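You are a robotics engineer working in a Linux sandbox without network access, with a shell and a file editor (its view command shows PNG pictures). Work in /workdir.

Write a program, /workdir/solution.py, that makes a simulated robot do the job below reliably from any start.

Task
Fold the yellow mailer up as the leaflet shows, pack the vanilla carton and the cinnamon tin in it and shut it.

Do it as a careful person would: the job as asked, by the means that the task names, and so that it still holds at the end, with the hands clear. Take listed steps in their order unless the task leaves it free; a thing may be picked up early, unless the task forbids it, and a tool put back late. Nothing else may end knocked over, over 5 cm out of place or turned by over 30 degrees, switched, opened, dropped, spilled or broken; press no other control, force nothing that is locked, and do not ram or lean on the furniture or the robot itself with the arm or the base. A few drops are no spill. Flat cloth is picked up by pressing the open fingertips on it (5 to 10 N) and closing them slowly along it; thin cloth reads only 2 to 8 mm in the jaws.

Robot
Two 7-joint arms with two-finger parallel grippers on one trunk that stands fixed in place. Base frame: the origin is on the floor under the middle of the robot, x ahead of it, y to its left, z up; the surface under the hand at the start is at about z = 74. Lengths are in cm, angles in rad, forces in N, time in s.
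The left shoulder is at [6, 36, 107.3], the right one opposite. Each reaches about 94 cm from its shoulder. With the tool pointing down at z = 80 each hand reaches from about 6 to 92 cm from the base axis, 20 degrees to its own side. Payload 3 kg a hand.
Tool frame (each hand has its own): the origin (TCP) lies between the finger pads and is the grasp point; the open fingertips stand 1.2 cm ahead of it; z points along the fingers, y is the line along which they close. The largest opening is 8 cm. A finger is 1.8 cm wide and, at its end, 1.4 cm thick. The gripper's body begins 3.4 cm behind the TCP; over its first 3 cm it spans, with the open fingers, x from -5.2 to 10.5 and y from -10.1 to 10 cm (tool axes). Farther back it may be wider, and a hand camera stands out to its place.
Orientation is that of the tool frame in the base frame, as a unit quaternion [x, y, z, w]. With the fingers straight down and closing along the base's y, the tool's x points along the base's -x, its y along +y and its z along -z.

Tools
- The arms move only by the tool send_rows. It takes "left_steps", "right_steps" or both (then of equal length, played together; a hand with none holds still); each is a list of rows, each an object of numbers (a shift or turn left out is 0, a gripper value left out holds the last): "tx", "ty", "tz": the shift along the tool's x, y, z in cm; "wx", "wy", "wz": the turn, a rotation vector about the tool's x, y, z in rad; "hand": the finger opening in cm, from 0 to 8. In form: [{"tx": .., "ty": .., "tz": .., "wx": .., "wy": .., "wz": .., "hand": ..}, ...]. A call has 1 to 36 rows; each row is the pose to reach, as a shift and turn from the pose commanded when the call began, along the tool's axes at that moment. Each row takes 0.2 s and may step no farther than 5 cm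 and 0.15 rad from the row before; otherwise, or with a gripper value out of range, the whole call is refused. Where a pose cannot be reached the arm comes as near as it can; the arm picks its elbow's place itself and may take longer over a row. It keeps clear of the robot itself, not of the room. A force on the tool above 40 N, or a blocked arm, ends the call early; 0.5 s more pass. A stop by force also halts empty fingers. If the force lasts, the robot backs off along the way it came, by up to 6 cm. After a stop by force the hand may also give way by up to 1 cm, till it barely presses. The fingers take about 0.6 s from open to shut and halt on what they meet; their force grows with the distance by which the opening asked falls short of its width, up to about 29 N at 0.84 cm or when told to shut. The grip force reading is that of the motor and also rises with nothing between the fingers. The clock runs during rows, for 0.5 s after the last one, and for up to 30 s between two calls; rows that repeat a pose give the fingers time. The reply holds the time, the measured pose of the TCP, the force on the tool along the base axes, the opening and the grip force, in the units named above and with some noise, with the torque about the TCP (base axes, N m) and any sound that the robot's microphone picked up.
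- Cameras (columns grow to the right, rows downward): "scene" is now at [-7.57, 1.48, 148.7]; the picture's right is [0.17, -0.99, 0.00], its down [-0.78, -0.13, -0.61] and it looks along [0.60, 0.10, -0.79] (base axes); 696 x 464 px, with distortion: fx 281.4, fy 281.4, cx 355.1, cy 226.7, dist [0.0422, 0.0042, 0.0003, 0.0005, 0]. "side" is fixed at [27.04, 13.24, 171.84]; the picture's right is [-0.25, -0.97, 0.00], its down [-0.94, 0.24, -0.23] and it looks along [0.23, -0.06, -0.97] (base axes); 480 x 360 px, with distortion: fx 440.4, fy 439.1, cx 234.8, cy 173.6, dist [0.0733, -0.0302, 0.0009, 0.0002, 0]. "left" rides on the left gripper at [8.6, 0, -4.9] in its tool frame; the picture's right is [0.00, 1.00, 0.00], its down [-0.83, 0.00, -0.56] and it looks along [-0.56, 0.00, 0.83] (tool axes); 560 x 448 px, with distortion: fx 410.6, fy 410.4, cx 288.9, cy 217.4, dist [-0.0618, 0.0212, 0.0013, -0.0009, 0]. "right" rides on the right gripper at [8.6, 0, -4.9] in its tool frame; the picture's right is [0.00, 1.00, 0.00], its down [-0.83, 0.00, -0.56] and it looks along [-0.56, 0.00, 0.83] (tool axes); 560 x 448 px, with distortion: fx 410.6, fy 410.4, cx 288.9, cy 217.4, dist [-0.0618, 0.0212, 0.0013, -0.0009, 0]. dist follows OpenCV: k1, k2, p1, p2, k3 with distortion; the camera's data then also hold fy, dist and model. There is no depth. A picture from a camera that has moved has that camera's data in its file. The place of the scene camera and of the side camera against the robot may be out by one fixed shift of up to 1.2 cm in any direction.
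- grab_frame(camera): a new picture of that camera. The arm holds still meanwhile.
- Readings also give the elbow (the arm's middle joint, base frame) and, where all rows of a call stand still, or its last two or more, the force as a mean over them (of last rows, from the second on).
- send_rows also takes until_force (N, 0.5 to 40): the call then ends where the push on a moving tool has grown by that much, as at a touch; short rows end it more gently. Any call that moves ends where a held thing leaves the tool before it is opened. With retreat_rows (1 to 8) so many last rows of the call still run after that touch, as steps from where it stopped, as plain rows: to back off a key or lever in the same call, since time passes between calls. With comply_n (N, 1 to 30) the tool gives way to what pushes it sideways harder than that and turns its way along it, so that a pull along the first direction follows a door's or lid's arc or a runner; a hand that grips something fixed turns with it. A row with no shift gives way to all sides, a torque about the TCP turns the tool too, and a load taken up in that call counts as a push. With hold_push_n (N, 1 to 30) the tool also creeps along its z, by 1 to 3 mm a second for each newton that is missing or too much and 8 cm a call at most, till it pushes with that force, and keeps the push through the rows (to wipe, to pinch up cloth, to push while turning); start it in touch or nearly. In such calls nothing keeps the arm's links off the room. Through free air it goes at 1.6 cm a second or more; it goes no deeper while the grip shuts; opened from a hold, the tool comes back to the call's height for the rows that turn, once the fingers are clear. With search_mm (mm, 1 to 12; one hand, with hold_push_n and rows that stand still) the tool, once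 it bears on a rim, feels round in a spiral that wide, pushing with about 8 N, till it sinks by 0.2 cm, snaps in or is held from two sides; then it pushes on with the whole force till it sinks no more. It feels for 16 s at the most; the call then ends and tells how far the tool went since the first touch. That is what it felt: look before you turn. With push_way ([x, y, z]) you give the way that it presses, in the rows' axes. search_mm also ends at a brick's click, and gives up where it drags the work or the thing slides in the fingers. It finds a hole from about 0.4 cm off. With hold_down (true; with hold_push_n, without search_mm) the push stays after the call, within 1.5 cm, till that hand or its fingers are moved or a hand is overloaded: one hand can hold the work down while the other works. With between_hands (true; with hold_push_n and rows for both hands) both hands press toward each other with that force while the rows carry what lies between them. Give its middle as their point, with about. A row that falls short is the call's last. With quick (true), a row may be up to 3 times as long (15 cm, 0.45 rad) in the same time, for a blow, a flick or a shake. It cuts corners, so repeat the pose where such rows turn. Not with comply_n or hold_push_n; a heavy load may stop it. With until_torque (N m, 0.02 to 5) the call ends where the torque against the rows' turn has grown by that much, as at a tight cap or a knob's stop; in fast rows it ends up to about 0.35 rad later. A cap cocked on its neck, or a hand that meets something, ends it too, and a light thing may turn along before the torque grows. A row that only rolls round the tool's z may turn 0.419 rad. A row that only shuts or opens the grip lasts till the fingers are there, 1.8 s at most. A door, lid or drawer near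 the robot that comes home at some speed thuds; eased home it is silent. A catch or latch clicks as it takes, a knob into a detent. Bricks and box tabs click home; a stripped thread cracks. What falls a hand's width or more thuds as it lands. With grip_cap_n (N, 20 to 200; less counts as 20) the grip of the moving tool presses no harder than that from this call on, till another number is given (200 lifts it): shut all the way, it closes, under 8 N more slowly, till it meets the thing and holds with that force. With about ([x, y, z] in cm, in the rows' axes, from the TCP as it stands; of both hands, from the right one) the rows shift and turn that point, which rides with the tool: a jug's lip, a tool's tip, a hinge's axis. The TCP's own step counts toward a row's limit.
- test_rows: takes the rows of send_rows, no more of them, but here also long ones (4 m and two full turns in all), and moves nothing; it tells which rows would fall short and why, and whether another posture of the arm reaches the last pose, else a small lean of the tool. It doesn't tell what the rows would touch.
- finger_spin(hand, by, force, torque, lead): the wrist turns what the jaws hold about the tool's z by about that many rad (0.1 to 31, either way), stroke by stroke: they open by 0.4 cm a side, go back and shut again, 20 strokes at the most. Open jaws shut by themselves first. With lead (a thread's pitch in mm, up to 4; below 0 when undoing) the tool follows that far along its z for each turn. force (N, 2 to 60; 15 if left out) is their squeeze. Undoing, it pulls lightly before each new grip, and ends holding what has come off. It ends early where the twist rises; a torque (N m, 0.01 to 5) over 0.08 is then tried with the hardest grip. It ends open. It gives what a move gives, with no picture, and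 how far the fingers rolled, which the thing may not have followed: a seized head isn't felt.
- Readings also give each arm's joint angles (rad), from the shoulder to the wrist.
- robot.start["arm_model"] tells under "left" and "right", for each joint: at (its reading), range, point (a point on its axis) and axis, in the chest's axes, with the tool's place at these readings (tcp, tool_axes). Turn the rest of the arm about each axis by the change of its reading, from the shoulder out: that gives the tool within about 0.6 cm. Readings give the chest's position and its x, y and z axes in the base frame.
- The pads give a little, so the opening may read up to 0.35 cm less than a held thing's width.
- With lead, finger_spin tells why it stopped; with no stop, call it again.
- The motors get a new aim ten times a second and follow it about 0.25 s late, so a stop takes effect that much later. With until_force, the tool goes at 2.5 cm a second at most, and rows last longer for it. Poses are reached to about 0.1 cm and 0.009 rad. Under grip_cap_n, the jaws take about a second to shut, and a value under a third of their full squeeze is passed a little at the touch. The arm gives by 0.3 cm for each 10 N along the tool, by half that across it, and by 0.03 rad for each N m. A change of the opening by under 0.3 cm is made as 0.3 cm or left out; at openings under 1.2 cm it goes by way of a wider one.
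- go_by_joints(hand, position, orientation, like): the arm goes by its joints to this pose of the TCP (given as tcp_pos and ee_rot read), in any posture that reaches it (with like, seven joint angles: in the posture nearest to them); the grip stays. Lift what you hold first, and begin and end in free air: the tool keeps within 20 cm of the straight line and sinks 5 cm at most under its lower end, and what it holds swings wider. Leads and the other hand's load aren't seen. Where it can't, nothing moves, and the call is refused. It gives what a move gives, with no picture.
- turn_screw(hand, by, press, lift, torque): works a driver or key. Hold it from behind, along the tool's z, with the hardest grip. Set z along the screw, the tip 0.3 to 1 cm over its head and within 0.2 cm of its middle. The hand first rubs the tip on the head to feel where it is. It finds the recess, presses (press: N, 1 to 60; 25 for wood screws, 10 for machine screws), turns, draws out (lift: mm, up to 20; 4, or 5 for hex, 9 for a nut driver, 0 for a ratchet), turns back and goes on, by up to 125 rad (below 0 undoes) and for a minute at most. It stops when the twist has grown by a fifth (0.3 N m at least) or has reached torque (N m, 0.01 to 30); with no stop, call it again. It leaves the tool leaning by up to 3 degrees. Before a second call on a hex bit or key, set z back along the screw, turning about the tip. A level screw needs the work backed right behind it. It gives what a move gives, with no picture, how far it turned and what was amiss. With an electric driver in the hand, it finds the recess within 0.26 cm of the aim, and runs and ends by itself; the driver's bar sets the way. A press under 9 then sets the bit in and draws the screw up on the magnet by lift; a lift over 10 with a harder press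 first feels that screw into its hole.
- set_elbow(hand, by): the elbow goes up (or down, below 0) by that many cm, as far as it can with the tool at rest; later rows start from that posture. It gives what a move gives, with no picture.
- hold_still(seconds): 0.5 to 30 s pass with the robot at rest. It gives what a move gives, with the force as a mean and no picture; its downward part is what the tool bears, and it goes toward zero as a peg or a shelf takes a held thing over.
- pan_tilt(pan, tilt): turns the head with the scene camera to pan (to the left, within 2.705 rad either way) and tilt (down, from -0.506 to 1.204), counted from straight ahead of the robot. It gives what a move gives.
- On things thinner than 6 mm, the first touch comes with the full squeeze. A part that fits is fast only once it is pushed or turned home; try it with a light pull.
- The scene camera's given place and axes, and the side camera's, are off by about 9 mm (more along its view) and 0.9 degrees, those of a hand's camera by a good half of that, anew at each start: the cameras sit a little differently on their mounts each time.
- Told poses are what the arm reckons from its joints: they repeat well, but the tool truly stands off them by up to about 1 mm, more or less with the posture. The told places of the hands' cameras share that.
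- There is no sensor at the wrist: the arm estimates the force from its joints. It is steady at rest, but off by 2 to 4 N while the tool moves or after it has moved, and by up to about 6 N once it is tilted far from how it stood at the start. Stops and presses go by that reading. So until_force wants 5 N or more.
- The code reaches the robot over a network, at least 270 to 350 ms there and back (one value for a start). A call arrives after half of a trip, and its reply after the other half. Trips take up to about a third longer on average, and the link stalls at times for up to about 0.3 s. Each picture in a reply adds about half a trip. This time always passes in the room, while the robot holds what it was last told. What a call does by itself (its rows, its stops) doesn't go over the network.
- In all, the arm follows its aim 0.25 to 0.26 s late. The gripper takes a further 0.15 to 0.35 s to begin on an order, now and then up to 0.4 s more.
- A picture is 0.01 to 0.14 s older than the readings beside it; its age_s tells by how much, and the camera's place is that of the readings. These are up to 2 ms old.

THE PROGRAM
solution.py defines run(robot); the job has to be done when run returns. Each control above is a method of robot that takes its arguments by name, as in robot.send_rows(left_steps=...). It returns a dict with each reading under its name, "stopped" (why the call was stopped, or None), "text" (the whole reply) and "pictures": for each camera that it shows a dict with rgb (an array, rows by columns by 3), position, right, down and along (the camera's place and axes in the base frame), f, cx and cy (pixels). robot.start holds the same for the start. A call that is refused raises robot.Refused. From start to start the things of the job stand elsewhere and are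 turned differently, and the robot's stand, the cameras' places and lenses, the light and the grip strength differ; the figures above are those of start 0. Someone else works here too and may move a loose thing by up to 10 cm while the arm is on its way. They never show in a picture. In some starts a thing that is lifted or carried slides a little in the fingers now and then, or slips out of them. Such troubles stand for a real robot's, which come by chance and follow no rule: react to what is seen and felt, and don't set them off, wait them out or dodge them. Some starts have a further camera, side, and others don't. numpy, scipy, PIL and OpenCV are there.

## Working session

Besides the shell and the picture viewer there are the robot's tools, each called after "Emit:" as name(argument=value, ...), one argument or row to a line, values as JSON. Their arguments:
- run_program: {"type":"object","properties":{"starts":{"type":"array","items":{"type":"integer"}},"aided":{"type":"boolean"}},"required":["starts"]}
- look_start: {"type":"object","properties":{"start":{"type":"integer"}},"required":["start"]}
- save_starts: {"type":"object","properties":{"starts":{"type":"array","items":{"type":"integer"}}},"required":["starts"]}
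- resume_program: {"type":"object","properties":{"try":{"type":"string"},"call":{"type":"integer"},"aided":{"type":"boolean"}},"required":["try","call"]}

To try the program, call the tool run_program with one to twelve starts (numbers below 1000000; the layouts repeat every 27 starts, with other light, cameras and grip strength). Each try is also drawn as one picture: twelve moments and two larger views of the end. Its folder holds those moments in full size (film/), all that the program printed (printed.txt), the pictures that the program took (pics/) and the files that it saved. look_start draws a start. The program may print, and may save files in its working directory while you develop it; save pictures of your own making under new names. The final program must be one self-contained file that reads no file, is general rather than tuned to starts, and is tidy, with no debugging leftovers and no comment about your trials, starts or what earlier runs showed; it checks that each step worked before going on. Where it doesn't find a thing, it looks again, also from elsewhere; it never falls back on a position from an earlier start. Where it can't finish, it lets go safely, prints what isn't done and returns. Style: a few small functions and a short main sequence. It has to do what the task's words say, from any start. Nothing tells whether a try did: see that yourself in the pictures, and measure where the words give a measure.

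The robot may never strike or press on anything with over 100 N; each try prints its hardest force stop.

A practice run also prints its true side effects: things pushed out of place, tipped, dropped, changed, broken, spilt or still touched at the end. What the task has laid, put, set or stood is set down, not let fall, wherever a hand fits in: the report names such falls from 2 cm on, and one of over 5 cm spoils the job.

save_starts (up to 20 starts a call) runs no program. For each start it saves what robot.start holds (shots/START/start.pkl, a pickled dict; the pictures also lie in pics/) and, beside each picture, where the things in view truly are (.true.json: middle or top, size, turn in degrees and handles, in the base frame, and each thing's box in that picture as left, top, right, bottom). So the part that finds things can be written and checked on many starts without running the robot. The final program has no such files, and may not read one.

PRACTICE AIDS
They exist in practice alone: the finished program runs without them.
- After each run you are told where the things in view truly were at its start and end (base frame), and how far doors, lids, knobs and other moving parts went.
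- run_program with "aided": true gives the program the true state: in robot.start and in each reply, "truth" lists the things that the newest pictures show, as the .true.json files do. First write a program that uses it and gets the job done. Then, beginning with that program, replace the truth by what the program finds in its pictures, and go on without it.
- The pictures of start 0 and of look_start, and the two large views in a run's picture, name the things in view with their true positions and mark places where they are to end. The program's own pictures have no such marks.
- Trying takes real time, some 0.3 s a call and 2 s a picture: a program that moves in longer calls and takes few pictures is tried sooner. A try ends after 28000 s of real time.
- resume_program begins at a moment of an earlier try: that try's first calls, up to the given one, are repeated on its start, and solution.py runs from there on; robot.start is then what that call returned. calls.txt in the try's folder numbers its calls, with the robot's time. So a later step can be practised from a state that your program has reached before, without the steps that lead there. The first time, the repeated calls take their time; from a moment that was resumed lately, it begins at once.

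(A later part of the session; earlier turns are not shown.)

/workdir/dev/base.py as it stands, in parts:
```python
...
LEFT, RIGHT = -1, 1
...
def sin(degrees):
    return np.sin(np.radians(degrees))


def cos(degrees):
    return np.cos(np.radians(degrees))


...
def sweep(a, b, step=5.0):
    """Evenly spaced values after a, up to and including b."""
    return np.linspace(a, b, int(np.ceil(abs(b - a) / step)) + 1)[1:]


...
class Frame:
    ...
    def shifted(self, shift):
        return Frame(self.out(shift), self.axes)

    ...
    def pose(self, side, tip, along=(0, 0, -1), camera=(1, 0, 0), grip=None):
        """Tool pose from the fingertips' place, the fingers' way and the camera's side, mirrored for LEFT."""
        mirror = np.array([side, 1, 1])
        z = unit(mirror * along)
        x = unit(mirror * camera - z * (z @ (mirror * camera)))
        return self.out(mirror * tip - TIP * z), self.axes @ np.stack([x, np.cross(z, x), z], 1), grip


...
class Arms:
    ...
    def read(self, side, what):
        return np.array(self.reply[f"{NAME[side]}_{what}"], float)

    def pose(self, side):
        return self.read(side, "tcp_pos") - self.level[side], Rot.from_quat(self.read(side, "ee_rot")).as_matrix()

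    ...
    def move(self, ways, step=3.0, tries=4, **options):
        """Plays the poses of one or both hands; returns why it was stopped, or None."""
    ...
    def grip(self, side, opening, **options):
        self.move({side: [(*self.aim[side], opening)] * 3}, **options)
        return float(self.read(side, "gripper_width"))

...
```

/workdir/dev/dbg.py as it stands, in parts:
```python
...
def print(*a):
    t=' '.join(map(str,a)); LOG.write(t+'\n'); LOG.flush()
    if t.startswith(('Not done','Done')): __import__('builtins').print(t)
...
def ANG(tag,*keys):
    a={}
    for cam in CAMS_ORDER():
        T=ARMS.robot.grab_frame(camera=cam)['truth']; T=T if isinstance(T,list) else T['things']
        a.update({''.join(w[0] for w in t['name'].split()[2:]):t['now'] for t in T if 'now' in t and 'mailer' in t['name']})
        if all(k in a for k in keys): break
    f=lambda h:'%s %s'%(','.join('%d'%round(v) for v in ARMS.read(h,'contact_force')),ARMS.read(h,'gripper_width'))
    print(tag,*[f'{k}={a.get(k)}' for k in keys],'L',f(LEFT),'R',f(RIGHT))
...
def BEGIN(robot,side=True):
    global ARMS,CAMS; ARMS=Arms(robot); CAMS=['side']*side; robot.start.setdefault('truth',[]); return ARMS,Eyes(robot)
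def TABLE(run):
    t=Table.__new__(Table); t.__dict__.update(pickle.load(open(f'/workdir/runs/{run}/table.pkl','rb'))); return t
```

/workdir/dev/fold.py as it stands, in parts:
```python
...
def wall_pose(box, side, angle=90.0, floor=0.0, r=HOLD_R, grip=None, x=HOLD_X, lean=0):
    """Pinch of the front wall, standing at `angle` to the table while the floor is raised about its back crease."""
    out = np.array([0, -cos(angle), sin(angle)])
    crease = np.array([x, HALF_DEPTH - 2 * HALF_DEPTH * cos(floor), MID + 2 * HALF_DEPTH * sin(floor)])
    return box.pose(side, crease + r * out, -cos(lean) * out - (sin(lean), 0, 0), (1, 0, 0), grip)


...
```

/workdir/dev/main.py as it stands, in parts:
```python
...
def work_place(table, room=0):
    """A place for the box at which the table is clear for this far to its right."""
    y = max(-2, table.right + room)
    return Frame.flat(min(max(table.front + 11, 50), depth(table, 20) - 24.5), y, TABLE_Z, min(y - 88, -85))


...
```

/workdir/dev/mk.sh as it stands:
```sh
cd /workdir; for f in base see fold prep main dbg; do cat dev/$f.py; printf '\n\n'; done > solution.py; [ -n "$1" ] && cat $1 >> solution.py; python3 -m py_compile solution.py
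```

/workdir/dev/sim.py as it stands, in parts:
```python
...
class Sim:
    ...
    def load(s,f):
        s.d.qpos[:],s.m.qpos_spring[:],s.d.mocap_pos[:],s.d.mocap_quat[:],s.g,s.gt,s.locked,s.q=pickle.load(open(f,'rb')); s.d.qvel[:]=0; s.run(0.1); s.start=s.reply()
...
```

```bash
cd /workdir; for s in 55 56 57 59 61 64 67 73 77 80; do echo "== $s"; awk '/ down /{p=1} / tray /{p=0} p' runs/052_start$s/log.txt | grep -E " (down|handed|pushed|trapped|raised|180|loose|pressed|out) |!|~" | sed -E 's/ [0-9.]+ -?[0-9.]+ 7[0-9.]+ y/ y/; s/; the commanded.*//; s/stopped in //' | cut -c1-125 | awk '/pushed/{p=1} p' | head -9; done
```

```text
== 55
339 pushed y-90 t0 bw=87.4 L -1,1,1 0.29 R 2,0,1 7.95 
342 trapped y-90 t0 fw=91.2 L -6,4,11 0.29 R 3,-2,2 7.94 
353 raised y-90 t0 rbe=90 rfe=90 row=90 L -1,1,10 0.29 R 1,-1,2 0.0 
373 180 y-90 t0 riw=118 rwt=62 L -1,1,9 0.29 R 0,2,5 0.9 
376 loose y-90 t0 riw=106 rwt=69 L -2,1,10 0.29 R 1,2,-2 1.52 
379 pressed y-90 t0 rwt=70 L 0,0,9 0.29 R -5,-6,22 1.5 
388 out err 0.00 0.20 yaw 0.0 rbe=84 riw=65 L 1,1,9 0.29 R 0,0,0 3.04 
408 handed err 0.00 0.10 yaw 0.0 bw=67.2 fw=88.6 rbe=64 rfe=85 row=39 rwt=51 L 0,0,1 2.98 R 0,-1,2 0.29 
444 raised y-91 t0 lbe=90 lfe=90 low=90 L 1,0,1 0.0 R 2,-1,2 0.29 
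== 56
425 pushed y-90 t0 bw=87.9 L -1,0,0 0.29 R 0,1,1 7.97 
429 trapped y-90 t0 bw=88.6 fw=91.2 L -4,0,8 0.29 R 0,1,1 7.97 
440 raised y-90 t1 rbe=90 rfe=90 row=90 L -2,1,7 0.29 R -2,0,0 0.0 
460 180 y-90 t0 bw=87.7 riw=108 rwt=73 L 0,-1,7 0.29 R -3,2,5 0.93 
463 loose y-90 t0 riw=103 rwt=76 L -1,0,7 0.29 R -1,1,0 1.54 
  ~ 466.2 heard: click, click
466 pressed y-90 t0 riw=91 rwt=89 L 0,0,6 0.29 R -8,-7,18 1.54 
476 out err 0.00 0.25 yaw 0.0  L 0,1,6 0.29 R -1,-1,0 3.04 
495 handed err -0.10 -0.05 yaw 0.0 fw=89.8 rwt=88 L 1,0,-2 2.99 R 0,0,0 0.29 
== 57
381 pushed y-90 t0 bw=86.7 L 1,0,0 0.27 R -1,0,-3 7.99 
385 trapped y-90 t0 fw=91.0 L -4,1,11 0.27 R 2,1,-1 7.97 
396 raised y-90 t0 rbe=89 rfe=89 row=88 L 0,2,9 0.27 R 0,-1,-4 0.0 
416 180 y-90 t0 riw=112 rwt=68 L 1,-3,8 0.27 R -1,4,0 0.92 
420 loose y-90 t0 riw=105 rwt=70 L 1,-1,9 0.27 R -1,0,-1 1.54 
423 pressed y-90 t0  L 2,-2,8 0.27 R -8,-8,21 1.51 
433 out err -0.20 0.20 yaw 0.0 rbe=84 riw=64 L 2,-1,9 0.27 R -1,0,-1 3.05 
452 handed err -0.30 0.10 yaw 0.0 bw=67.0 fw=89.0 rbe=65 rfe=84 row=38 rwt=52 L 2,0,0 2.97 R -1,1,1 0.3 
490 raised y-90 t0 lbe=90 lfe=92 low=90 L 0,3,-3 0.0 R -2,-4,-1 0.3 
== 59
371 pushed y-85 t0 bw=88.0 L 0,2,1 0.27 R -2,2,0 7.98 
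374 trapped y-85 t0 fw=91.1 L -5,2,11 0.3 R 0,2,-1 7.98 
385 raised y-85 t0 rbe=89 rfe=89 row=87 L -2,2,10 0.3 R -2,2,-2 0.0 
407 180 y-85 t0 bw=86.8 riw=112 row=90 rwt=68 L 2,-5,7 0.3 R -1,7,2 0.91 
410 loose y-86 t0 riw=102 rwt=71 L 1,-2,7 0.27 R 1,1,0 1.56 
413 pressed y-85 t0  L 3,-3,7 0.27 R -4,-2,18 1.56 
424 out err -0.29 0.18 yaw 0.0 riw=64 L 0,0,10 0.3 R 2,0,1 2.96 
  ! 434.1  ['row 24 (right hand): the force on the tool passed its limit at 50 N (the readings are from after the stop); the 
445 handed err -0.30 0.45 yaw 0.0 bw=63.4 fw=85.9 rbe=77 rfe=83 row=50 rwt=40 L -1,-1,-2 3.0 R -2,-2,1 0.23 
== 61
326 pushed y-85 t0 bw=86.8 L -2,-1,3 0.3 R 4,2,-1 7.96 
329 trapped y-85 t0 bw=87.7 fw=91.3 L -6,4,15 0.3 R 4,3,-2 7.96 
340 raised y-85 t0 rbe=89 rfe=89 row=88 L -2,2,13 0.3 R 3,0,-1 0.0 
360 180 y-85 t0 riw=108 rwt=72 L 1,-5,10 0.3 R -1,6,0 0.93 
363 loose y-85 t0 riw=103 rwt=76 L -1,-1,11 0.3 R -1,-1,0 1.52 
  ~ 366.9 heard: click, click
367 pressed y-85 t0 riw=91 rwt=89 L 0,-1,10 0.3 R -3,-6,15 1.52 
376 out err -0.23 0.22 yaw 0.0  L 0,0,9 0.3 R -1,0,0 3.03 
396 handed err -0.20 0.00 yaw 0.0 fw=89.7 rwt=88 L -1,0,2 3.0 R 0,-1,0 0.3 
== 64
386 pushed y-85 t0 bw=87.7 fw=84.4 L -2,1,-1 0.27 R 0,-2,1 7.98 
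389 trapped y-85 t0 fw=91.1 L -5,5,16 0.27 R 0,-4,0 7.98 
400 raised y-85 t0 rbe=89 rfe=89 row=88 L -2,2,10 0.27 R -3,-4,2 0.0 
420 180 y-85 t0 riw=109 rwt=71 L 1,-5,8 0.27 R -3,6,2 0.91 
423 loose y-85 t0 riw=104 rwt=75 L 0,0,8 0.27 R 0,2,0 1.52 
  ~ 426.6 heard: click, click
427 pressed y-85 t0 riw=93 rwt=88 L 1,0,7 0.27 R -5,-4,14 1.52 
437 out err -0.13 0.26 yaw 0.0  L 1,1,8 0.27 R -1,0,0 3.04 
458 handed err -0.30 0.05 yaw 0.0 fw=89.8 rwt=87 L 0,0,0 2.96 R -1,0,1 0.3 
== 67
390 pushed y-89 t1 bw=86.3 L 0,-1,0 0.27 R 2,1,1 7.98 
393 trapped y-89 t0 bw=87.8 fw=91.2 L -4,2,10 0.27 R 3,0,1 7.95 
404 raised y-89 t1 rbe=89 rfe=89 row=88 L 1,0,8 0.27 R 0,-1,2 0.0 
425 180 y-89 t0 riw=115 rwt=65 L 1,-5,8 0.27 R 0,4,1 0.93 
428 loose y-89 t0 riw=104 rwt=71 L 1,-2,8 0.27 R 1,2,0 1.53 
432 pressed y-89 t0  L 1,-3,6 0.27 R -4,-3,21 1.53 
441 out err -0.05 0.15 yaw 0.2 rbe=85 riw=65 L -1,-2,9 0.27 R 1,-1,0 3.03 
461 handed err -0.20 0.15 yaw 0.0 bw=64.8 fw=89.0 rbe=64 rfe=84 row=38 rwt=51 L -1,1,-1 2.97 R 0,-2,0 0.3 
498 raised y-90 t0 lbe=90 lfe=90 low=90 L 1,1,-1 0.0 R -1,-2,1 0.3 
== 73
394 pushed y-90 t0 bw=87.8 L -2,-1,1 0.29 R 3,-1,0 7.95 
397 trapped y-89 t0 fw=91.2 row=13 L -4,2,10 0.29 R 3,-1,0 7.93 
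408 raised y-89 t0 fw=90.6 rbe=89 rfe=89 row=85 L -3,0,10 0.29 R 1,-3,-2 0.0 
428 180 y-90 t0 bw=86.7 riw=110 row=90 rwt=70 L 0,-9,9 0.29 R -2,9,0 0.93 
431 loose y-90 t0  L -2,-3,10 0.29 R 0,-1,-1 1.53 
435 pressed y-90 t0 rwt=69 L -2,-2,12 0.29 R -5,-5,20 1.53 
444 out err -0.50 0.20 yaw -0.5  L -1,0,10 0.29 R 0,-1,-1 3.04 
464 handed err -0.50 0.10 yaw 0.0 bw=82.0 fw=89.2 L 0,0,-1 2.98 R 0,0,0 0.29 
500 raised y-91 t1 lbe=91 lfe=92 low=90 riw=90 rwt=68 L -2,3,4 0.0 R -1,-5,3 0.29 
== 77
405 pushed y-90 t0 bw=87.4 L -2,0,2 0.28 R 0,0,1 7.97 
408 trapped y-90 t0 fw=91.1 L -4,1,10 0.28 R 0,-1,1 7.94 
419 raised y-89 t1 rbe=89 rfe=89 row=87 L -2,1,10 0.28 R -1,-2,0 0.0 
439 180 y-90 t0 riw=109 rwt=71 L 2,-6,9 0.28 R -3,6,3 0.94 
442 loose y-90 t0 rwt=70 L 1,-3,10 0.28 R -2,1,0 1.54 
445 pressed y-90 t0 row=90 L 1,-2,9 0.28 R -8,-7,21 1.54 
454 out err -0.20 0.20 yaw -0.5 rbe=84 riw=64 L 0,-1,10 0.28 R 0,0,0 3.05 
473 handed err -0.30 0.10 yaw 0.0 bw=67.0 fw=89.1 rbe=62 rfe=84 row=37 rwt=51 L -1,1,0 2.98 R 0,0,2 0.29 
510 raised y-90 t1 lbe=90 lfe=91 low=90 L 0,4,2 0.0 R -1,-3,0 0.29 
== 80
389 pushed y-90 t1 bw=86.8 L 2,-1,-1 0.3 R 3,1,-2 7.99 
392 trapped y-90 t2 bw=87.8 fw=91.1 L -3,0,10 0.3 R 3,0,-2 7.99 
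405 raised y-90 t1 rbe=89 rfe=89 row=88 L -1,1,9 0.3 R 2,-2,0 0.0 
424 180 y-90 t0 bw=87.0 riw=110 rwt=70 L 2,-5,8 0.3 R 0,6,2 0.92 
427 loose y-90 t1 rwt=70 L 1,-2,9 0.3 R 1,0,1 1.52 
431 pressed y-90 t0  L 3,-2,7 0.3 R -3,-6,20 1.52 
441 out err -0.10 0.20 yaw -0.5 rbe=84 riw=64 L 1,-3,9 0.3 R 0,2,0 3.04 
461 handed err -0.10 0.10 yaw 0.0 bw=66.9 fw=88.6 rbe=62 rfe=83 row=38 rwt=51 L 2,-1,1 3.0 R 0,1,1 0.3 
497 raised y-90 t1 lbe=90 lfe=90 low=90 L 2,1,0 0.0 R 1,-3,1 0.3 
```

```bash
cd /workdir; f(){ sed -E 's/; the commanded.*//; s/stopped in //; s/\(the readings.*//' | cut -c1-170; }; echo == 54; awk '/ ears /{exit} 1' runs/052_start54/log.txt | grep -v item | f; echo == 62; awk '/ ear /{exit} 1' runs/052_start62/log.txt | grep -v item | f;  for s in 56 61 64; do echo == $s; awk '/ out /{n++} n>=1{print} / tray /{exit}' runs/052_start$s/log.txt | f | tail -n +2; done
```

```text
== 54
touch -1 0.01
touch 1 0.01
calibration 0.9
77 blank err 0.02 -0.04 yaw -0.2  L -1,0,-1 8.01 R -2,0,-1 7.97 
   pick cinnamon tin -70.0 -28 4.18
103 blank err 0.04 -0.05 yaw -0.2  L -1,-1,-3 8.01 R -1,0,0 7.99  [cinnamo 63.3 -18.2 74.8 y-2 t0]
   slide {-1: (-1, 'rear', (1, 0, 0)), 1: (1, 'front', (0, -1, 0))} 23
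124 slid err 0.05 0.65 yaw 1.0  L 0,0,-2 0.0 R 1,-1,0 0.0 
141 blank err 0.11 -0.04 yaw -0.7  L 0,-1,-2 0.0 R 0,1,-2 0.0  [leaflet 84.6 21.4 87.3 y-97 t0]
  ! 155.2  ["row 4 (left hand): the force on the tool changed by as much as was asked
   pick vanilla carton 174.0 0 8.01
180 blank err 0.12 -0.05 yaw -0.7  L -1,0,-4 8.01 R 0,0,0 0.0  [vanilla 47.6 32.0 74.8 y83 t0] [leaflet 77.4 -53.0 87.3 y-90 t0] [leaflet 84.6 21.4 87.3 y-97 t0]
   pick vanilla carton 176.0 0 2.91
212 blank err 0.09 -0.05 yaw -0.7  L -1,-1,-3 8.01 R 0,-1,-1 0.0  [vanilla 61.5 28.2 74.8 y178 t0] [leaflet 77.4 -53.0 87.3 y-90 t0] [leaflet 84.6 21.4 87.3 y-97 t0]
  ! 231.1 [[-1.431, -0.405, 2.452, 2.674, -1.958, 0.232, 1.492], [-0.63, 1.079, 1.148, 2.527, -1.602, 0.935, -1.37]] ["left hand out of reach, approached as far as the ar
238 shut 35.8 3.0 74.1 y-93 t0 fw=49.4 L 0,-1,8 0.46 R 2,-1,12 7.96 
248 up err 0.02 1.15 yaw -2.7 fw=76.5 L 3,0,23 0.49 R -6,-2,16 7.92 
  ! 250.6  ['left hand out of reach, approached as far as the arm can: row 6 (row 6: joint 3, 5, 6, 7 at its end (1 is at the shoulder); short ']
  ! 251.6  ['left hand out of reach, approached as far as the arm can: row 1 (row 1: joint 3, 5, 6, 7 at its end (1 is at the shoulder); short ']
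252 most 36.2 3.4 76.7 y-91 t12 bw=5.0 l=4 tf=3 L 5,-6,-3 0.31 R -6,0,15 7.96 
  ! 253.3  ['left hand out of reach, approached as far as the arm can: row 1 (row 1: joint 3, 5, 6, 7 at its end (1 is at the shoulder); short ']
  ! 263.0  ['left hand out of reach, approached as far as the arm can: row 1 (row 1: joint 3, 5, 6, 7 at its end (1 is at the shoulder); short ']
267 down err -0.31 0.43 yaw 0.0 fw=88.1 L -1,2,30 0.27 R -1,0,-1 7.96 
== 62
touch -1 0.04
touch 1 0.08
calibration 0.85
68 blank err 0.09 -0.04 yaw -0.2  L 0,0,0 7.98 R 0,0,-1 7.98 
   pick vanilla carton -96.0 0 0.0
   pick vanilla carton -94.0 0 2.87
107 blank err 0.07 -0.03 yaw -0.2  L 0,1,0 8.01 R 2,-1,0 7.98  [vanilla 72.0 21.8 74.8 y0 t0]
   slide {-1: (-1, 'rear', (1, 0, 0)), 1: (1, 'front', (1, 0, 0))} 15
128 slid err 0.15 0.05 yaw -1.0  L 0,0,-1 0.0 R 1,-2,0 0.0 
139 blank err -0.09 -0.01 yaw -0.6  L 1,1,1 0.0 R 0,0,0 0.0 
   pick cinnamon tin -148.0 0 4.17
170 blank err -0.13 0.01 yaw -0.7  L 0,0,0 0.0 R 1,0,0 7.94  [cinnamo 71.6 -25.3 74.8 y-2 t0]
194 shut 45.2 -0.7 74.1 y-95 t0 fw=47.8 L 2,2,6 0.56 R 2,-1,10 7.94 
203 up err -0.14 1.21 yaw -2.7 fw=73.9 L -2,4,23 0.59 R -2,-2,9 7.94 
211 most 53.0 0.0 79.2 y-95 t111 bw=111.2 fw=66.4 L 2,-10,15 1.44 R 0,3,8 8.01 
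229 down err -0.30 1.00 yaw 0.0 bw=46.9 fw=78.4 L -5,6,32 0.42 R 1,0,0 7.94 
260 ears err -0.50 1.30 yaw 2.0 bw=37.4 fw=76.8 rfe=88 L -5,4,29 0.45 R 0,0,0 5.98 
268 back err 0.00 0.00 yaw 0.0 bw=41.1 fw=89.2 L -3,-6,28 0.28 R 0,-1,0 5.98 
284 handed err 0.00 0.10 yaw 0.0  L 1,1,1 2.97 R 0,0,3 0.28 
  ! 295.2  ['row 6 (left hand): the force on the tool passed its limit at 40 N 
  ! 297.3  ['row 7 (left hand): the force on the tool passed its limit at 41 N 
  ! 299.2  ['row 6 (left hand): the force on the tool passed its limit at 44 N 
== 56
495 handed err -0.10 -0.05 yaw 0.0 fw=89.8 rwt=88 L 1,0,-2 2.99 R 0,0,0 0.29 
522 back err -0.30 -0.05 yaw 0.0 lfe=84 low=21 L 0,1,-2 6.0 R 0,1,3 0.29 
533 raised 49.8 -1.9 74.3 y-90 t1 lbe=90 lfe=90 low=90 L 0,3,0 0.0 R 0,-1,3 0.29 
554 180 49.8 -1.9 74.1 y-90 t0 liw=108 lwt=72 L 0,-2,1 0.93 R -1,0,-1 0.29 
556 loose 49.8 -1.9 74.2 y-90 t0 liw=103 lwt=76 L 0,-1,-1 1.54 R 0,-1,-1 0.29 
  ~ 559.7 heard: click, click
560 pressed 49.8 -1.9 74.2 y-90 t0 bw=89.0 liw=91 lwt=89 L -1,4,12 1.57 R 0,-2,-2 0.29 
570 out err -0.10 -0.05 yaw 0.0 lwt=88 L -1,0,-2 2.96 R 0,0,0 0.29 
576 wide err -0.10 0.05 yaw 0.0  L -1,0,-2 2.96 R 0,0,0 7.95 
580 up err -0.10 0.05 yaw 0.0  L 0,0,-2 2.96 R 0,1,-1 7.95 
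588 tray err -0.10 0.05 yaw 0.0  L 0,1,-2 2.96 R 0,0,0 7.95 
== 61
396 handed err -0.20 0.00 yaw 0.0 fw=89.7 rwt=88 L -1,0,2 3.0 R 0,-1,0 0.3 
423 back err -0.30 0.00 yaw 0.0 lfe=85 low=23 L -2,0,2 5.99 R 1,0,0 0.33 
433 raised 50.1 -1.8 74.2 y-90 t0 lbe=90 lfe=90 low=90 L 0,1,4 0.0 R 0,-3,0 0.3 
453 180 50.0 -1.8 74.2 y-90 t0 liw=117 lwt=62 L -2,2,7 0.89 R 2,-2,-2 0.3 
456 loose 50.0 -1.7 74.2 y-90 t0 liw=103 lwt=71 L -1,0,2 1.52 R 2,1,0 0.3 
459 pressed 50.0 -1.8 74.1 y-90 t0 lwt=72 L -5,7,20 1.59 R 2,-2,-2 0.3 
469 out err -0.30 0.00 yaw 0.0 lbe=85 lfe=86 liw=65 L -3,0,3 3.03 R 1,0,-1 0.3 
476 wide err -0.25 0.01 yaw -0.2  L -3,0,3 3.03 R 1,0,-1 7.99 
479 up err -0.25 0.01 yaw -0.2  L -2,1,3 3.03 R 0,0,-2 7.99 
487 tray err -0.25 0.01 yaw -0.2  L -3,0,2 3.03 R 0,0,-1 7.99 
== 64
458 handed err -0.30 0.05 yaw 0.0 fw=89.8 rwt=87 L 0,0,0 2.96 R -1,0,1 0.3 
484 back err -0.40 -0.05 yaw 0.0 lfe=86 low=23 L 0,2,-1 5.97 R -1,0,1 0.3 
494 raised 54.8 -1.8 74.3 y-90 t1 lbe=90 lfe=90 low=90 L -1,5,-2 0.0 R -1,-3,2 0.3 
514 180 54.8 -1.8 74.2 y-90 t0 liw=114 lwt=66 L -2,4,5 0.91 R -1,-3,-1 0.3 
517 loose 54.8 -1.7 74.2 y-90 t0 liw=102 lwt=71 L -1,0,0 1.52 R 0,0,1 0.3 
520 pressed 54.8 -1.9 74.2 y-90 t0 liw=106 lwt=70 L -4,10,17 1.29 R 1,-5,-1 0.3 
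530 out err -0.30 0.05 yaw 0.0 lbe=85 lfe=86 liw=64 L 1,0,-1 2.96 R -2,-1,2 0.3 
537 wide err -0.35 -0.02 yaw 0.0  L 1,1,-1 2.96 R -1,-2,2 8.02 
540 up err -0.35 -0.02 yaw 0.0  L 0,1,0 2.96 R -2,0,-1 8.02 
548 tray err -0.35 -0.02 yaw 0.0 low=52 lwt=53 L 1,0,-2 2.96 R 0,2,1 8.02 
```

```bash
cd /workdir; awk '$2>350 && $2<392' runs/052_start55/calls.txt | tr '\n' ';'; echo; grep -E "^  !" runs/052_start55/log.txt | cut -c1-100; python3 - <<'E'
import pickle; print(pickle.load(open('/workdir/runs/052_start55/table.pkl','rb')).keys())
E
head -3 runs/052_start55/log.txt; ls runs/052_start55/pics | sed -n 9,24p | tr '\n' ' '; ls dev
```

```text
164 353.1 s send_rows;165 353.5 s grab_frame;166 356.3 s send_rows;167 360.6 s send_rows;168 364.1 s send_rows;169 366.4 s send_rows;170 367.8 s send_rows;171 372.9 s send_rows;172 373.2 s grab_frame;173 375.7 s send_rows;174 376.0 s grab_frame;175 379.3 s send_rows;176 379.6 s grab_frame;177 381.9 s send_rows;178 384.4 s send_rows;179 386.5 s send_rows;180 388.4 s go_by_joints;181 388.8 s grab_frame;182 390.4 s send_rows;183 391.4 s send_rows;
  ! 471.0  ['stopped in row 9 (left hand): the force on the tool passed its limit at 44 N (the readi
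  ! 475.2  ['stopped in row 3 (left hand): the held thing left the tool; the commanded pose is now t
  ! 591.6  ['stopped in row 4 (right hand): the force on the tool passed its limit at 49 N (the read
  ! 654.6  ['stopped in row 15 (right hand): the force on the tool passed its limit at 44 N (the rea
  ! 655.9  ['stopped in row 3 (right hand): the force on the tool passed its limit at 43 N (the read
dict_keys(['ys', 'front', 'left', 'right', 'backs'])
touch -1 0.08
touch 1 -0.04
calibration 0.86
005_scene.json 005_scene.png 007_left.json 007_left.png 010_left.json 010_left.png 013_left.json 013_left.png 023_right.json 023_right.png 026_right.json 026_right.png 029_right.json 029_right.png 038_scene.json 038_scene.png a.st
avg.npy
b.st
base.py
c.st
cal.pkl
d.st
dbg.py
dry.py
e1.py
f.sh
fold.py
good_051.py
k1.py
k2.py
k3.py
k4.py
k5.py
kd.py
kin.py
lib0.py
lib1.py
loc.py
main.py
mk.sh
prep.py
room.py
see.py
sim.py
sw.py
t1.py
t2.py
t3.py
t4.py
t5.py
tables.pkl
v1.py
v2.py
v3.py
v4.py
v5.py
viz.py
vt.py
```

```bash
cd /workdir; python3 - <<'E'
import cv2,numpy as np
a=cv2.imread('runs/052_start55/pics/010_left.png'); b=cv2.imread('runs/052_start55/pics/026_right.png')
cv2.imwrite('/tmp/v.png',cv2.resize(np.hstack([a,b]),None,fx=1.4,fy=1.4,interpolation=cv2.INTER_CUBIC))
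E
```

```text
(no output)
```

View /tmp/v.png

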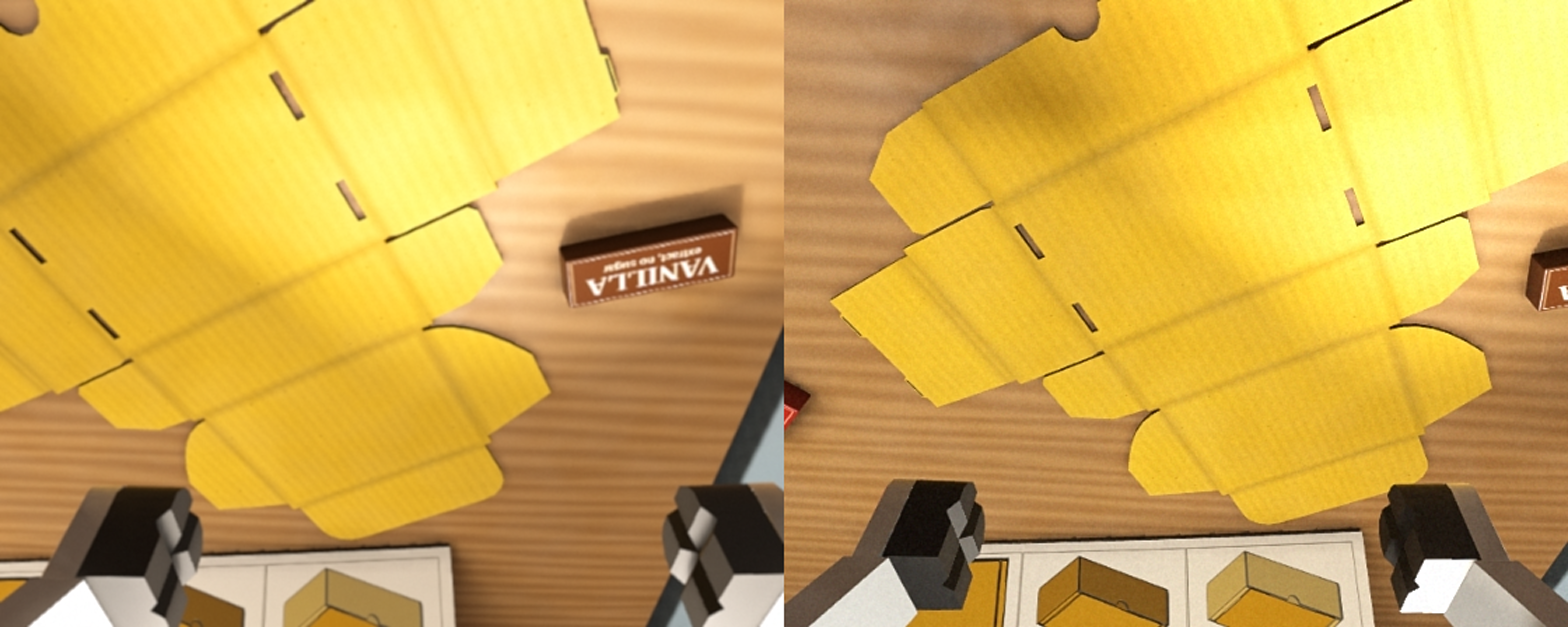

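```bash
cd /workdir; cat > dev/x1.py <<'E'
def run(robot):
    arms,eyes=BEGIN(robot); table=TABLE('052_start55'); box=work_place(table,43); side=RIGHT
    arms.level={LEFT:np.array([0,0,.08]),RIGHT:np.array([0,0,-.04])}
    def clamp(x, z, tilt, opening, y=-0.6):
        middle = (x - opening / 2 * cos(tilt), y, z + opening / 2 * sin(tilt))
        return box.pose(side, middle, (-sin(tilt), 0, -cos(tilt)), (0, -1, 0), opening)
    arms.aim={LEFT:wall_pose(box.shifted((0,0,-.4)),LEFT,angle=93.3,x=7.4,r=1.4,lean=8)[:2],RIGHT:clamp(19,5.5,50,0)[:2]}
    A=lambda t:ANG(t,'row','rwt','riw','bw','fw')
    arms.move({side: [clamp(14.5, 5.0, 52, 6), clamp(9.2, 5.0, 52, 6)]}, step=1)
    arms.move({side: [clamp(9.1, 4.8, t, np.interp(t, (20, 52), (4.5, 6))) for t in sweep(52, 20)]})
    arms.move({side: [clamp(9.1, 2.6, 0, 4.3)]}, step=1); A('135')
    arms.move({side: [clamp(9.35, 2.9, -10, 4.3)] + [clamp(9.35, 2.7, -10, w) for w in sweep(4.3, 1.8, 0.3)] + [clamp(9.2, 2.6, -5, 1.5), clamp(9.2, 2.4, 0, 1.5)]}); A('170')
    arms.move({side: [clamp(9.2, 1.3, 0, 1.5)] * 2}, step=0.15); A('pressed')
    arms.grip(side,0.8); A('squeezed')
    arms.grip(side,1.5); A('loose')
    arms.move({side: [clamp(9.2, 1.0, 0, 1.5)] * 2}, step=0.15); A('pressed')
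    if not arms.clicks:
        arms.grip(side,0.6); A('squeezed')
        arms.grip(side,1.5); A('loose')
    __import__('builtins').print(open('log.txt').read())
E
sh dev/mk.sh dev/x1.py
```

```text
(no output)
```

Emit:
resume_program(
  try="052_start55",
  call=167,
  aided=true,
)

```text
start 55: the program ran to its end; ended at 386 s after 15 calls; force stops 0; side effects: gift mailer front is still touched; gift mailer left back ear is still touched; gift mailer right roll is still touched; picture: runs/053_start55/film.png
truly, at the start (base frame, cm): yellow mailer middle [51.3, -7.3, 74.1], turned -63.0 degrees; vanilla carton middle [53.4, 16.3, 74.8], turned -77.0 degrees; yellow mailer inside top [51.7, -7.2, 74.3], turned -63.0 degrees; cinnamon tin middle [65.2, -36.1, 74.8], turned -43.0 degrees; yellow mailer right inner wall middle [59.6, -23.7, 74.1], turned to 0.0 degrees (shut 90.0, open 0.0); yellow mailer right wall top middle [58.1, -20.8, 74.1], turned to 0.0 degrees (shut 90.0, open 0.0); yellow mailer left lid wing middle [61.7, 8.9, 74.1], turned to 0.0 degrees (shut 90.0, open 0.0); yellow mailer right outer wall middle [56.7, -17.9, 74.1], turned to -0.0 degrees (shut 90.0, open 0.0); yellow mailer right front ear middle [48.9, -20.7, 74.1], turned to -0.0 degrees (shut 90.0, open 0.0); yellow mailer tuck flap middle [73.1, 3.6, 74.1], turned to -0.0 degrees (shut 90.0, open 0.0); yellow mailer lid middle [66.1, 0.1, 74.1], turned to -0.0 degrees (shut 90.0, open 0.0); yellow mailer left back ear middle [53.8, 6.1, 74.1], turned to 0.0 degrees (shut 90.0, open 0.0); yellow mailer right back ear middle [63.6, -13.3, 74.1], turned to 0.0 degrees (shut 90.0, open 0.0); yellow mailer back wall middle [58.8, -3.6, 74.1], turned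 to -0.0 degrees (shut 90.0, open 0.0); yellow mailer right lid wing middle [70.6, -8.7, 74.1], turned to 0.0 degrees (shut 90.0, open 0.0); yellow mailer left outer wall middle [46.0, 3.2, 74.1], turned to -0.0 degrees (shut 90.0, open 0.0)
truly, at the end (base frame, cm): yellow mailer middle [50.2, -1.9, 74.2], turned -90.0 degrees; vanilla carton middle [66.8, 21.6, 74.8], turned -1.0 degrees; yellow mailer inside top [50.6, -1.9, 74.3], turned -90.0 degrees; cinnamon tin middle [66.7, -25.5, 74.8], turned -1.0 degrees; yellow mailer right inner wall middle [50.2, -10.0, 77.2], turned to 91.6 degrees (shut 90.0, open 0.0); yellow mailer right outer wall middle [50.2, -10.7, 77.1], turned to 90.4 degrees (shut 90.0, open 0.0); yellow mailer right front ear middle [47.2, -10.4, 77.0], turned to 90.0 degrees (shut 90.0, open 0.0); yellow mailer right wall top middle [50.2, -10.3, 80.1], turned to 88.9 degrees (shut 90.0, open 0.0); yellow mailer left front ear middle [44.8, 9.0, 77.0], turned to -1.4 degrees (shut 90.0, open 0.0); yellow mailer right back ear middle [53.5, -10.4, 77.2], turned to 90.0 degrees (shut 90.0, open 0.0); yellow mailer left outer wall middle [50.2, 9.9, 74.2], turned to 0.9 degrees (shut 90.0, open 0.0); yellow mailer front wall middle [44.8, -1.9, 77.1], turned to 90.2 degrees (shut 90.0, open 0.0); yellow mailer left wall top middle [50.2, 13.2, 74.2], turned to 0.0 degrees (shut 90.0, open 0.0); yellow mailer back wall middle [55.9, -1.9, 77.1], turned to 85.2 degrees (shut 90.0, open 0.0); yellow mailer right lid wing middle [56.4, -11.7, 85.3], turned to 1.4 degrees (shut 90.0, open 0.0); yellow mailer left inner wall middle [50.2, 16.4, 74.3], turned to 0.0 degrees (shut 90.0, open 0.0)
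truly, parts that move: yellow mailer right inner wall turns from 90 (shut) to 0 (open) degrees: 0 at the start, 0 to 109.5 on the way, 91.6 at the end; yellow mailer right wall top turns from 90 (shut) to 0 (open) degrees: 0 at the start, 0 to 98.1 on the way, 88.9 at the end; yellow mailer left lid wing turns from 90 (shut) to 0 (open) degrees: 0 at the start, 0 to 0.7 on the way, 0.7 at the end; yellow mailer right outer wall turns from 90 (shut) to 0 (open) degrees: -0 at the start, -1.6 to 90.4 on the way, 90.4 at the end; yellow mailer right front ear turns from 90 (shut) to 0 (open) degrees: -0 at the start, -0.6 to 161.5 on the way, 90 at the end; yellow mailer tuck flap turns from 90 (shut) to 0 (open) degrees: -0 at the start, -0 to -0 on the way, -0 at the end; yellow mailer lid turns from 90 (shut) to 0 (open) degrees: -0 at the start, -0 to 3.7 on the way, 1.1 at the end; yellow mailer left back ear turns from 90 (shut) to 0 (open) degrees: 0 at the start, -0.8 to 156.5 on the way, 80.6 at the end
135 row=89.1 rwt=98.0 riw=40.2 bw=87.0 fw=90.8 L 0,-1,10 0.29 R 1,1,1 4.19
  ! 373.0  ['stopped in row 13 (right hand): the held thing left the tool; the commanded pose is now the measured one']
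170 row=89.6 rwt=70.0 riw=105.4 bw=85.0 fw=90.4 L 0,0,10 0.29 R 1,2,0 1.36
pressed row=89.6 rwt=70.1 riw=105.3 bw=85.1 fw=90.3 L 2,-2,8 0.29 R -3,-1,14 1.33
squeezed row=89.9 rwt=69.3 riw=109.5 bw=85.2 fw=90.2 L 1,-2,8 0.29 R -3,-4,14 0.99
loose row=89.7 rwt=75.8 riw=103.3 bw=85.2 fw=90.2 L 1,0,10 0.29 R 0,-1,1 1.54
  ~ 385.1 heard: click, click
pressed row=90.4 rwt=88.9 riw=91.6 bw=85.2 fw=90.2 L 1,-1,9 0.29 R -4,0,15 1.54
```

```bash
cd /workdir; awk '$2>168 && $2<205' runs/052_start62/calls.txt | tr '\n' ';'; echo; ls runs/052_start62/film runs/052_start62/pics | tr '\n' ' ' | sed 's/[0-9]*_[a-z]*.json //g' | cut -c1-900; grep " ! 231" runs/052_start54/log.txt; for s in 54 55 56 57 59 61 62 64 67 73 77 80; do python3 -c "
import pickle;t=pickle.load(open('runs/052_start$s/table.pkl','rb'));print($s,t['front'],t['left'],pickle.load(open('dev/tables.pkl','rb'))[$s%27],end=' ')"; grep -B1 -m1 " shut " runs/052_start$s/log.txt | cut -c1-75 | tr '\n' '|'; echo; done
```

```text
95 169.5 s go_by_joints;96 169.8 s grab_frame;97 170.6 s grab_frame;98 171.3 s grab_frame;99 172.4 s grab_frame;100 174.4 s go_by_joints;101 180.0 s send_rows;102 182.1 s send_rows;103 184.3 s send_rows;104 186.9 s send_rows;105 190.7 s send_rows;106 192.4 s send_rows;107 193.8 s send_rows;108 194.1 s grab_frame;109 195.9 s send_rows;110 199.1 s send_rows;111 201.3 s send_rows;112 203.3 s send_rows;113 203.6 s grab_frame;
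runs/052_start62/film: 00_0s.png 01_48s.png 02_75s.png 03_121s.png 04_151s.png 05_203s.png 06_307s.png 07_382s.png 08_474s.png 09_551s.png 10_654s.png 11_716s.png  runs/052_start62/pics: 000_left.png 000_right.png 000_scene.png 000_side.png 005_scene.png 007_left.png 010_left.png 012_left.png 023_right.png 025_right.png 028_right.png 037_scene.png 039_right.png 043_scene.png 045_left.png 049_scene.png 050_side.png 051_scene.png 053_left.png 063_scene.png 065_left.png 078_scene.png 079_scene.png 080_scene.png 081_side.png 087_scene.png 092_side.png 099_scene.png 100_scene.png 101_scene.png 102_side.png 103_scene.png 105_right.png 118_scene.png 119_scene.png 120_scene.png 121_side.png 132_side.png 138_side.png 141_side.png 150_side.png 165_side.png 169_side.png 177_side.png 190_side.png 198_side.png 202_side.png 204_side.png 209_side.png 217_side.png 219_side.png 221_side.png 227_side.png 
  ! 231.1 [[-1.431, -0.405, 2.452, 2.674, -1.958, 0.232, 1.492], [-0.63, 1.079, 1.148, 2.527, -1.602, 0.935, -1.37]] ["left hand out of reach, approached as far as the arm can: row 8 (row 8: the arm would meet the robot's body; short by 0.3 cm and 0"]
54 28.75 51.25 (28.5, 51.7)   ! 231.1 [[-1.431, -0.405, 2.452, 2.674, -1.958, 0.232, 1.492], [-0.63, 1.|238 shut 35.8 3.0 74.1 y-93 t0 fw=49.4 L 0,-1,8 0.46 R 2,-1,12 7.96 |
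55 33.75 26.5 (33.5, 26.7) 168 blank err -0.03 0.03 yaw 0.2  L 0,0,2 0.0 R 0,1,-1 8.0  [cinnamo 66.8 -|193 shut 39.8 -0.4 74.3 y-88 t1 fw=58.9 L -1,1,0 0.27 R 1,0,12 8.0 |
56 33.75 32.0 (33.5, 31.7) 251 blank err -0.02 0.00 yaw -0.1  L 0,1,-2 0.0 R -1,1,1 8.0  [cinnamo 66.8|277 shut 39.6 0.1 74.2 y-89 t0 fw=59.1 L 1,0,-2 0.29 R 0,-1,12 8.0 |
57 38.75 31.5 (38.5, 31.7) 202 blank err -0.09 -0.12 yaw -0.1  L 0,1,0 0.0 R -2,2,-1 7.99  [cinnamo 71|230 shut 44.5 0.2 74.2 y-89 t0 fw=60.0 L 0,-2,1 0.27 R 0,-1,9 7.99 |
59 43.75 46.5 (43.5, 46.7) 198 blank err -0.13 -0.07 yaw -0.7  L 1,-1,0 8.02 R 0,1,1 8.02  [vanilla 76|224 shut 49.7 0.2 74.2 y-89 t1 fw=59.5 L -2,-2,1 0.3 R 1,2,11 8.02 |
61 38.75 41.25 (38.5, 41.7) 156 blank err -0.00 0.04 yaw -0.5  L -2,-1,2 0.0 R -1,0,0 7.96  [cinnamo 70|181 shut 44.8 0.1 74.2 y-92 t0 fw=58.9 L -3,-6,2 0.26 R -1,0,11 7.96 |
62 38.75 26.75 (38.5, 26.7) 170 blank err -0.13 0.01 yaw -0.7  L 0,0,0 0.0 R 1,0,0 7.94  [cinnamo 71.6 |194 shut 45.2 -0.7 74.1 y-95 t0 fw=47.8 L 2,2,6 0.56 R 2,-1,10 7.94 |
64 43.75 46.25 (43.5, 46.7) 214 blank err -0.08 -0.09 yaw 0.1  L 0,1,0 7.98 R 0,0,1 8.02  [vanilla 77.1|238 shut 49.8 0.1 74.2 y-92 t0 fw=59.3 L 1,0,1 0.27 R 0,2,12 8.02 |
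67 43.75 36.75 (43.5, 36.7) 222 blank err 0.02 -0.10 yaw 0.1  L -1,-1,0 7.98 R 0,-1,0 8.01  [vanilla 77|247 shut 49.6 0.1 74.2 y-90 t0 fw=59.3 L 1,-4,1 0.27 R 2,2,11 7.98 |
73 38.75 36.5 (38.5, 36.7) 226 blank err -0.15 -0.04 yaw -0.6  L 1,0,1 0.0 R 1,-2,-2 7.96  [cinnamo 68|250 shut 44.7 0.2 74.2 y-89 t0 fw=59.1 L 0,-2,1 0.29 R 1,0,9 7.96 |
77 33.75 36.5 (33.5, 36.7) 237 blank err -0.11 -0.04 yaw -0.4  L -1,1,0 0.0 R -1,0,0 8.0  [cinnamo 66.|263 shut 39.8 0.2 74.2 y-89 t0 fw=59.7 L -1,0,2 0.28 R 0,3,12 7.99 |
80 39.0 36.5 (38.5, 36.7) 220 blank err -0.04 -0.09 yaw -0.2  L 0,0,-2 7.95 R 0,2,2 0.0  [vanilla 72.|244 shut 44.9 0.1 74.2 y-90 t0 fw=58.7 L 1,-2,-2 0.3 R 2,0,12 7.95 |
```

```bash
cd /workdir; python3 - <<'E'
import cv2,numpy as np
r=[cv2.imread(f'runs/052_start62/pics/{n}_side.png')[60:360,60:420] for n in (121,132,138)]
cv2.imwrite('/tmp/v.png',cv2.resize(np.hstack(r),None,fx=1.4,fy=1.4,interpolation=cv2.INTER_CUBIC))
E
```

```text
(no output)
```

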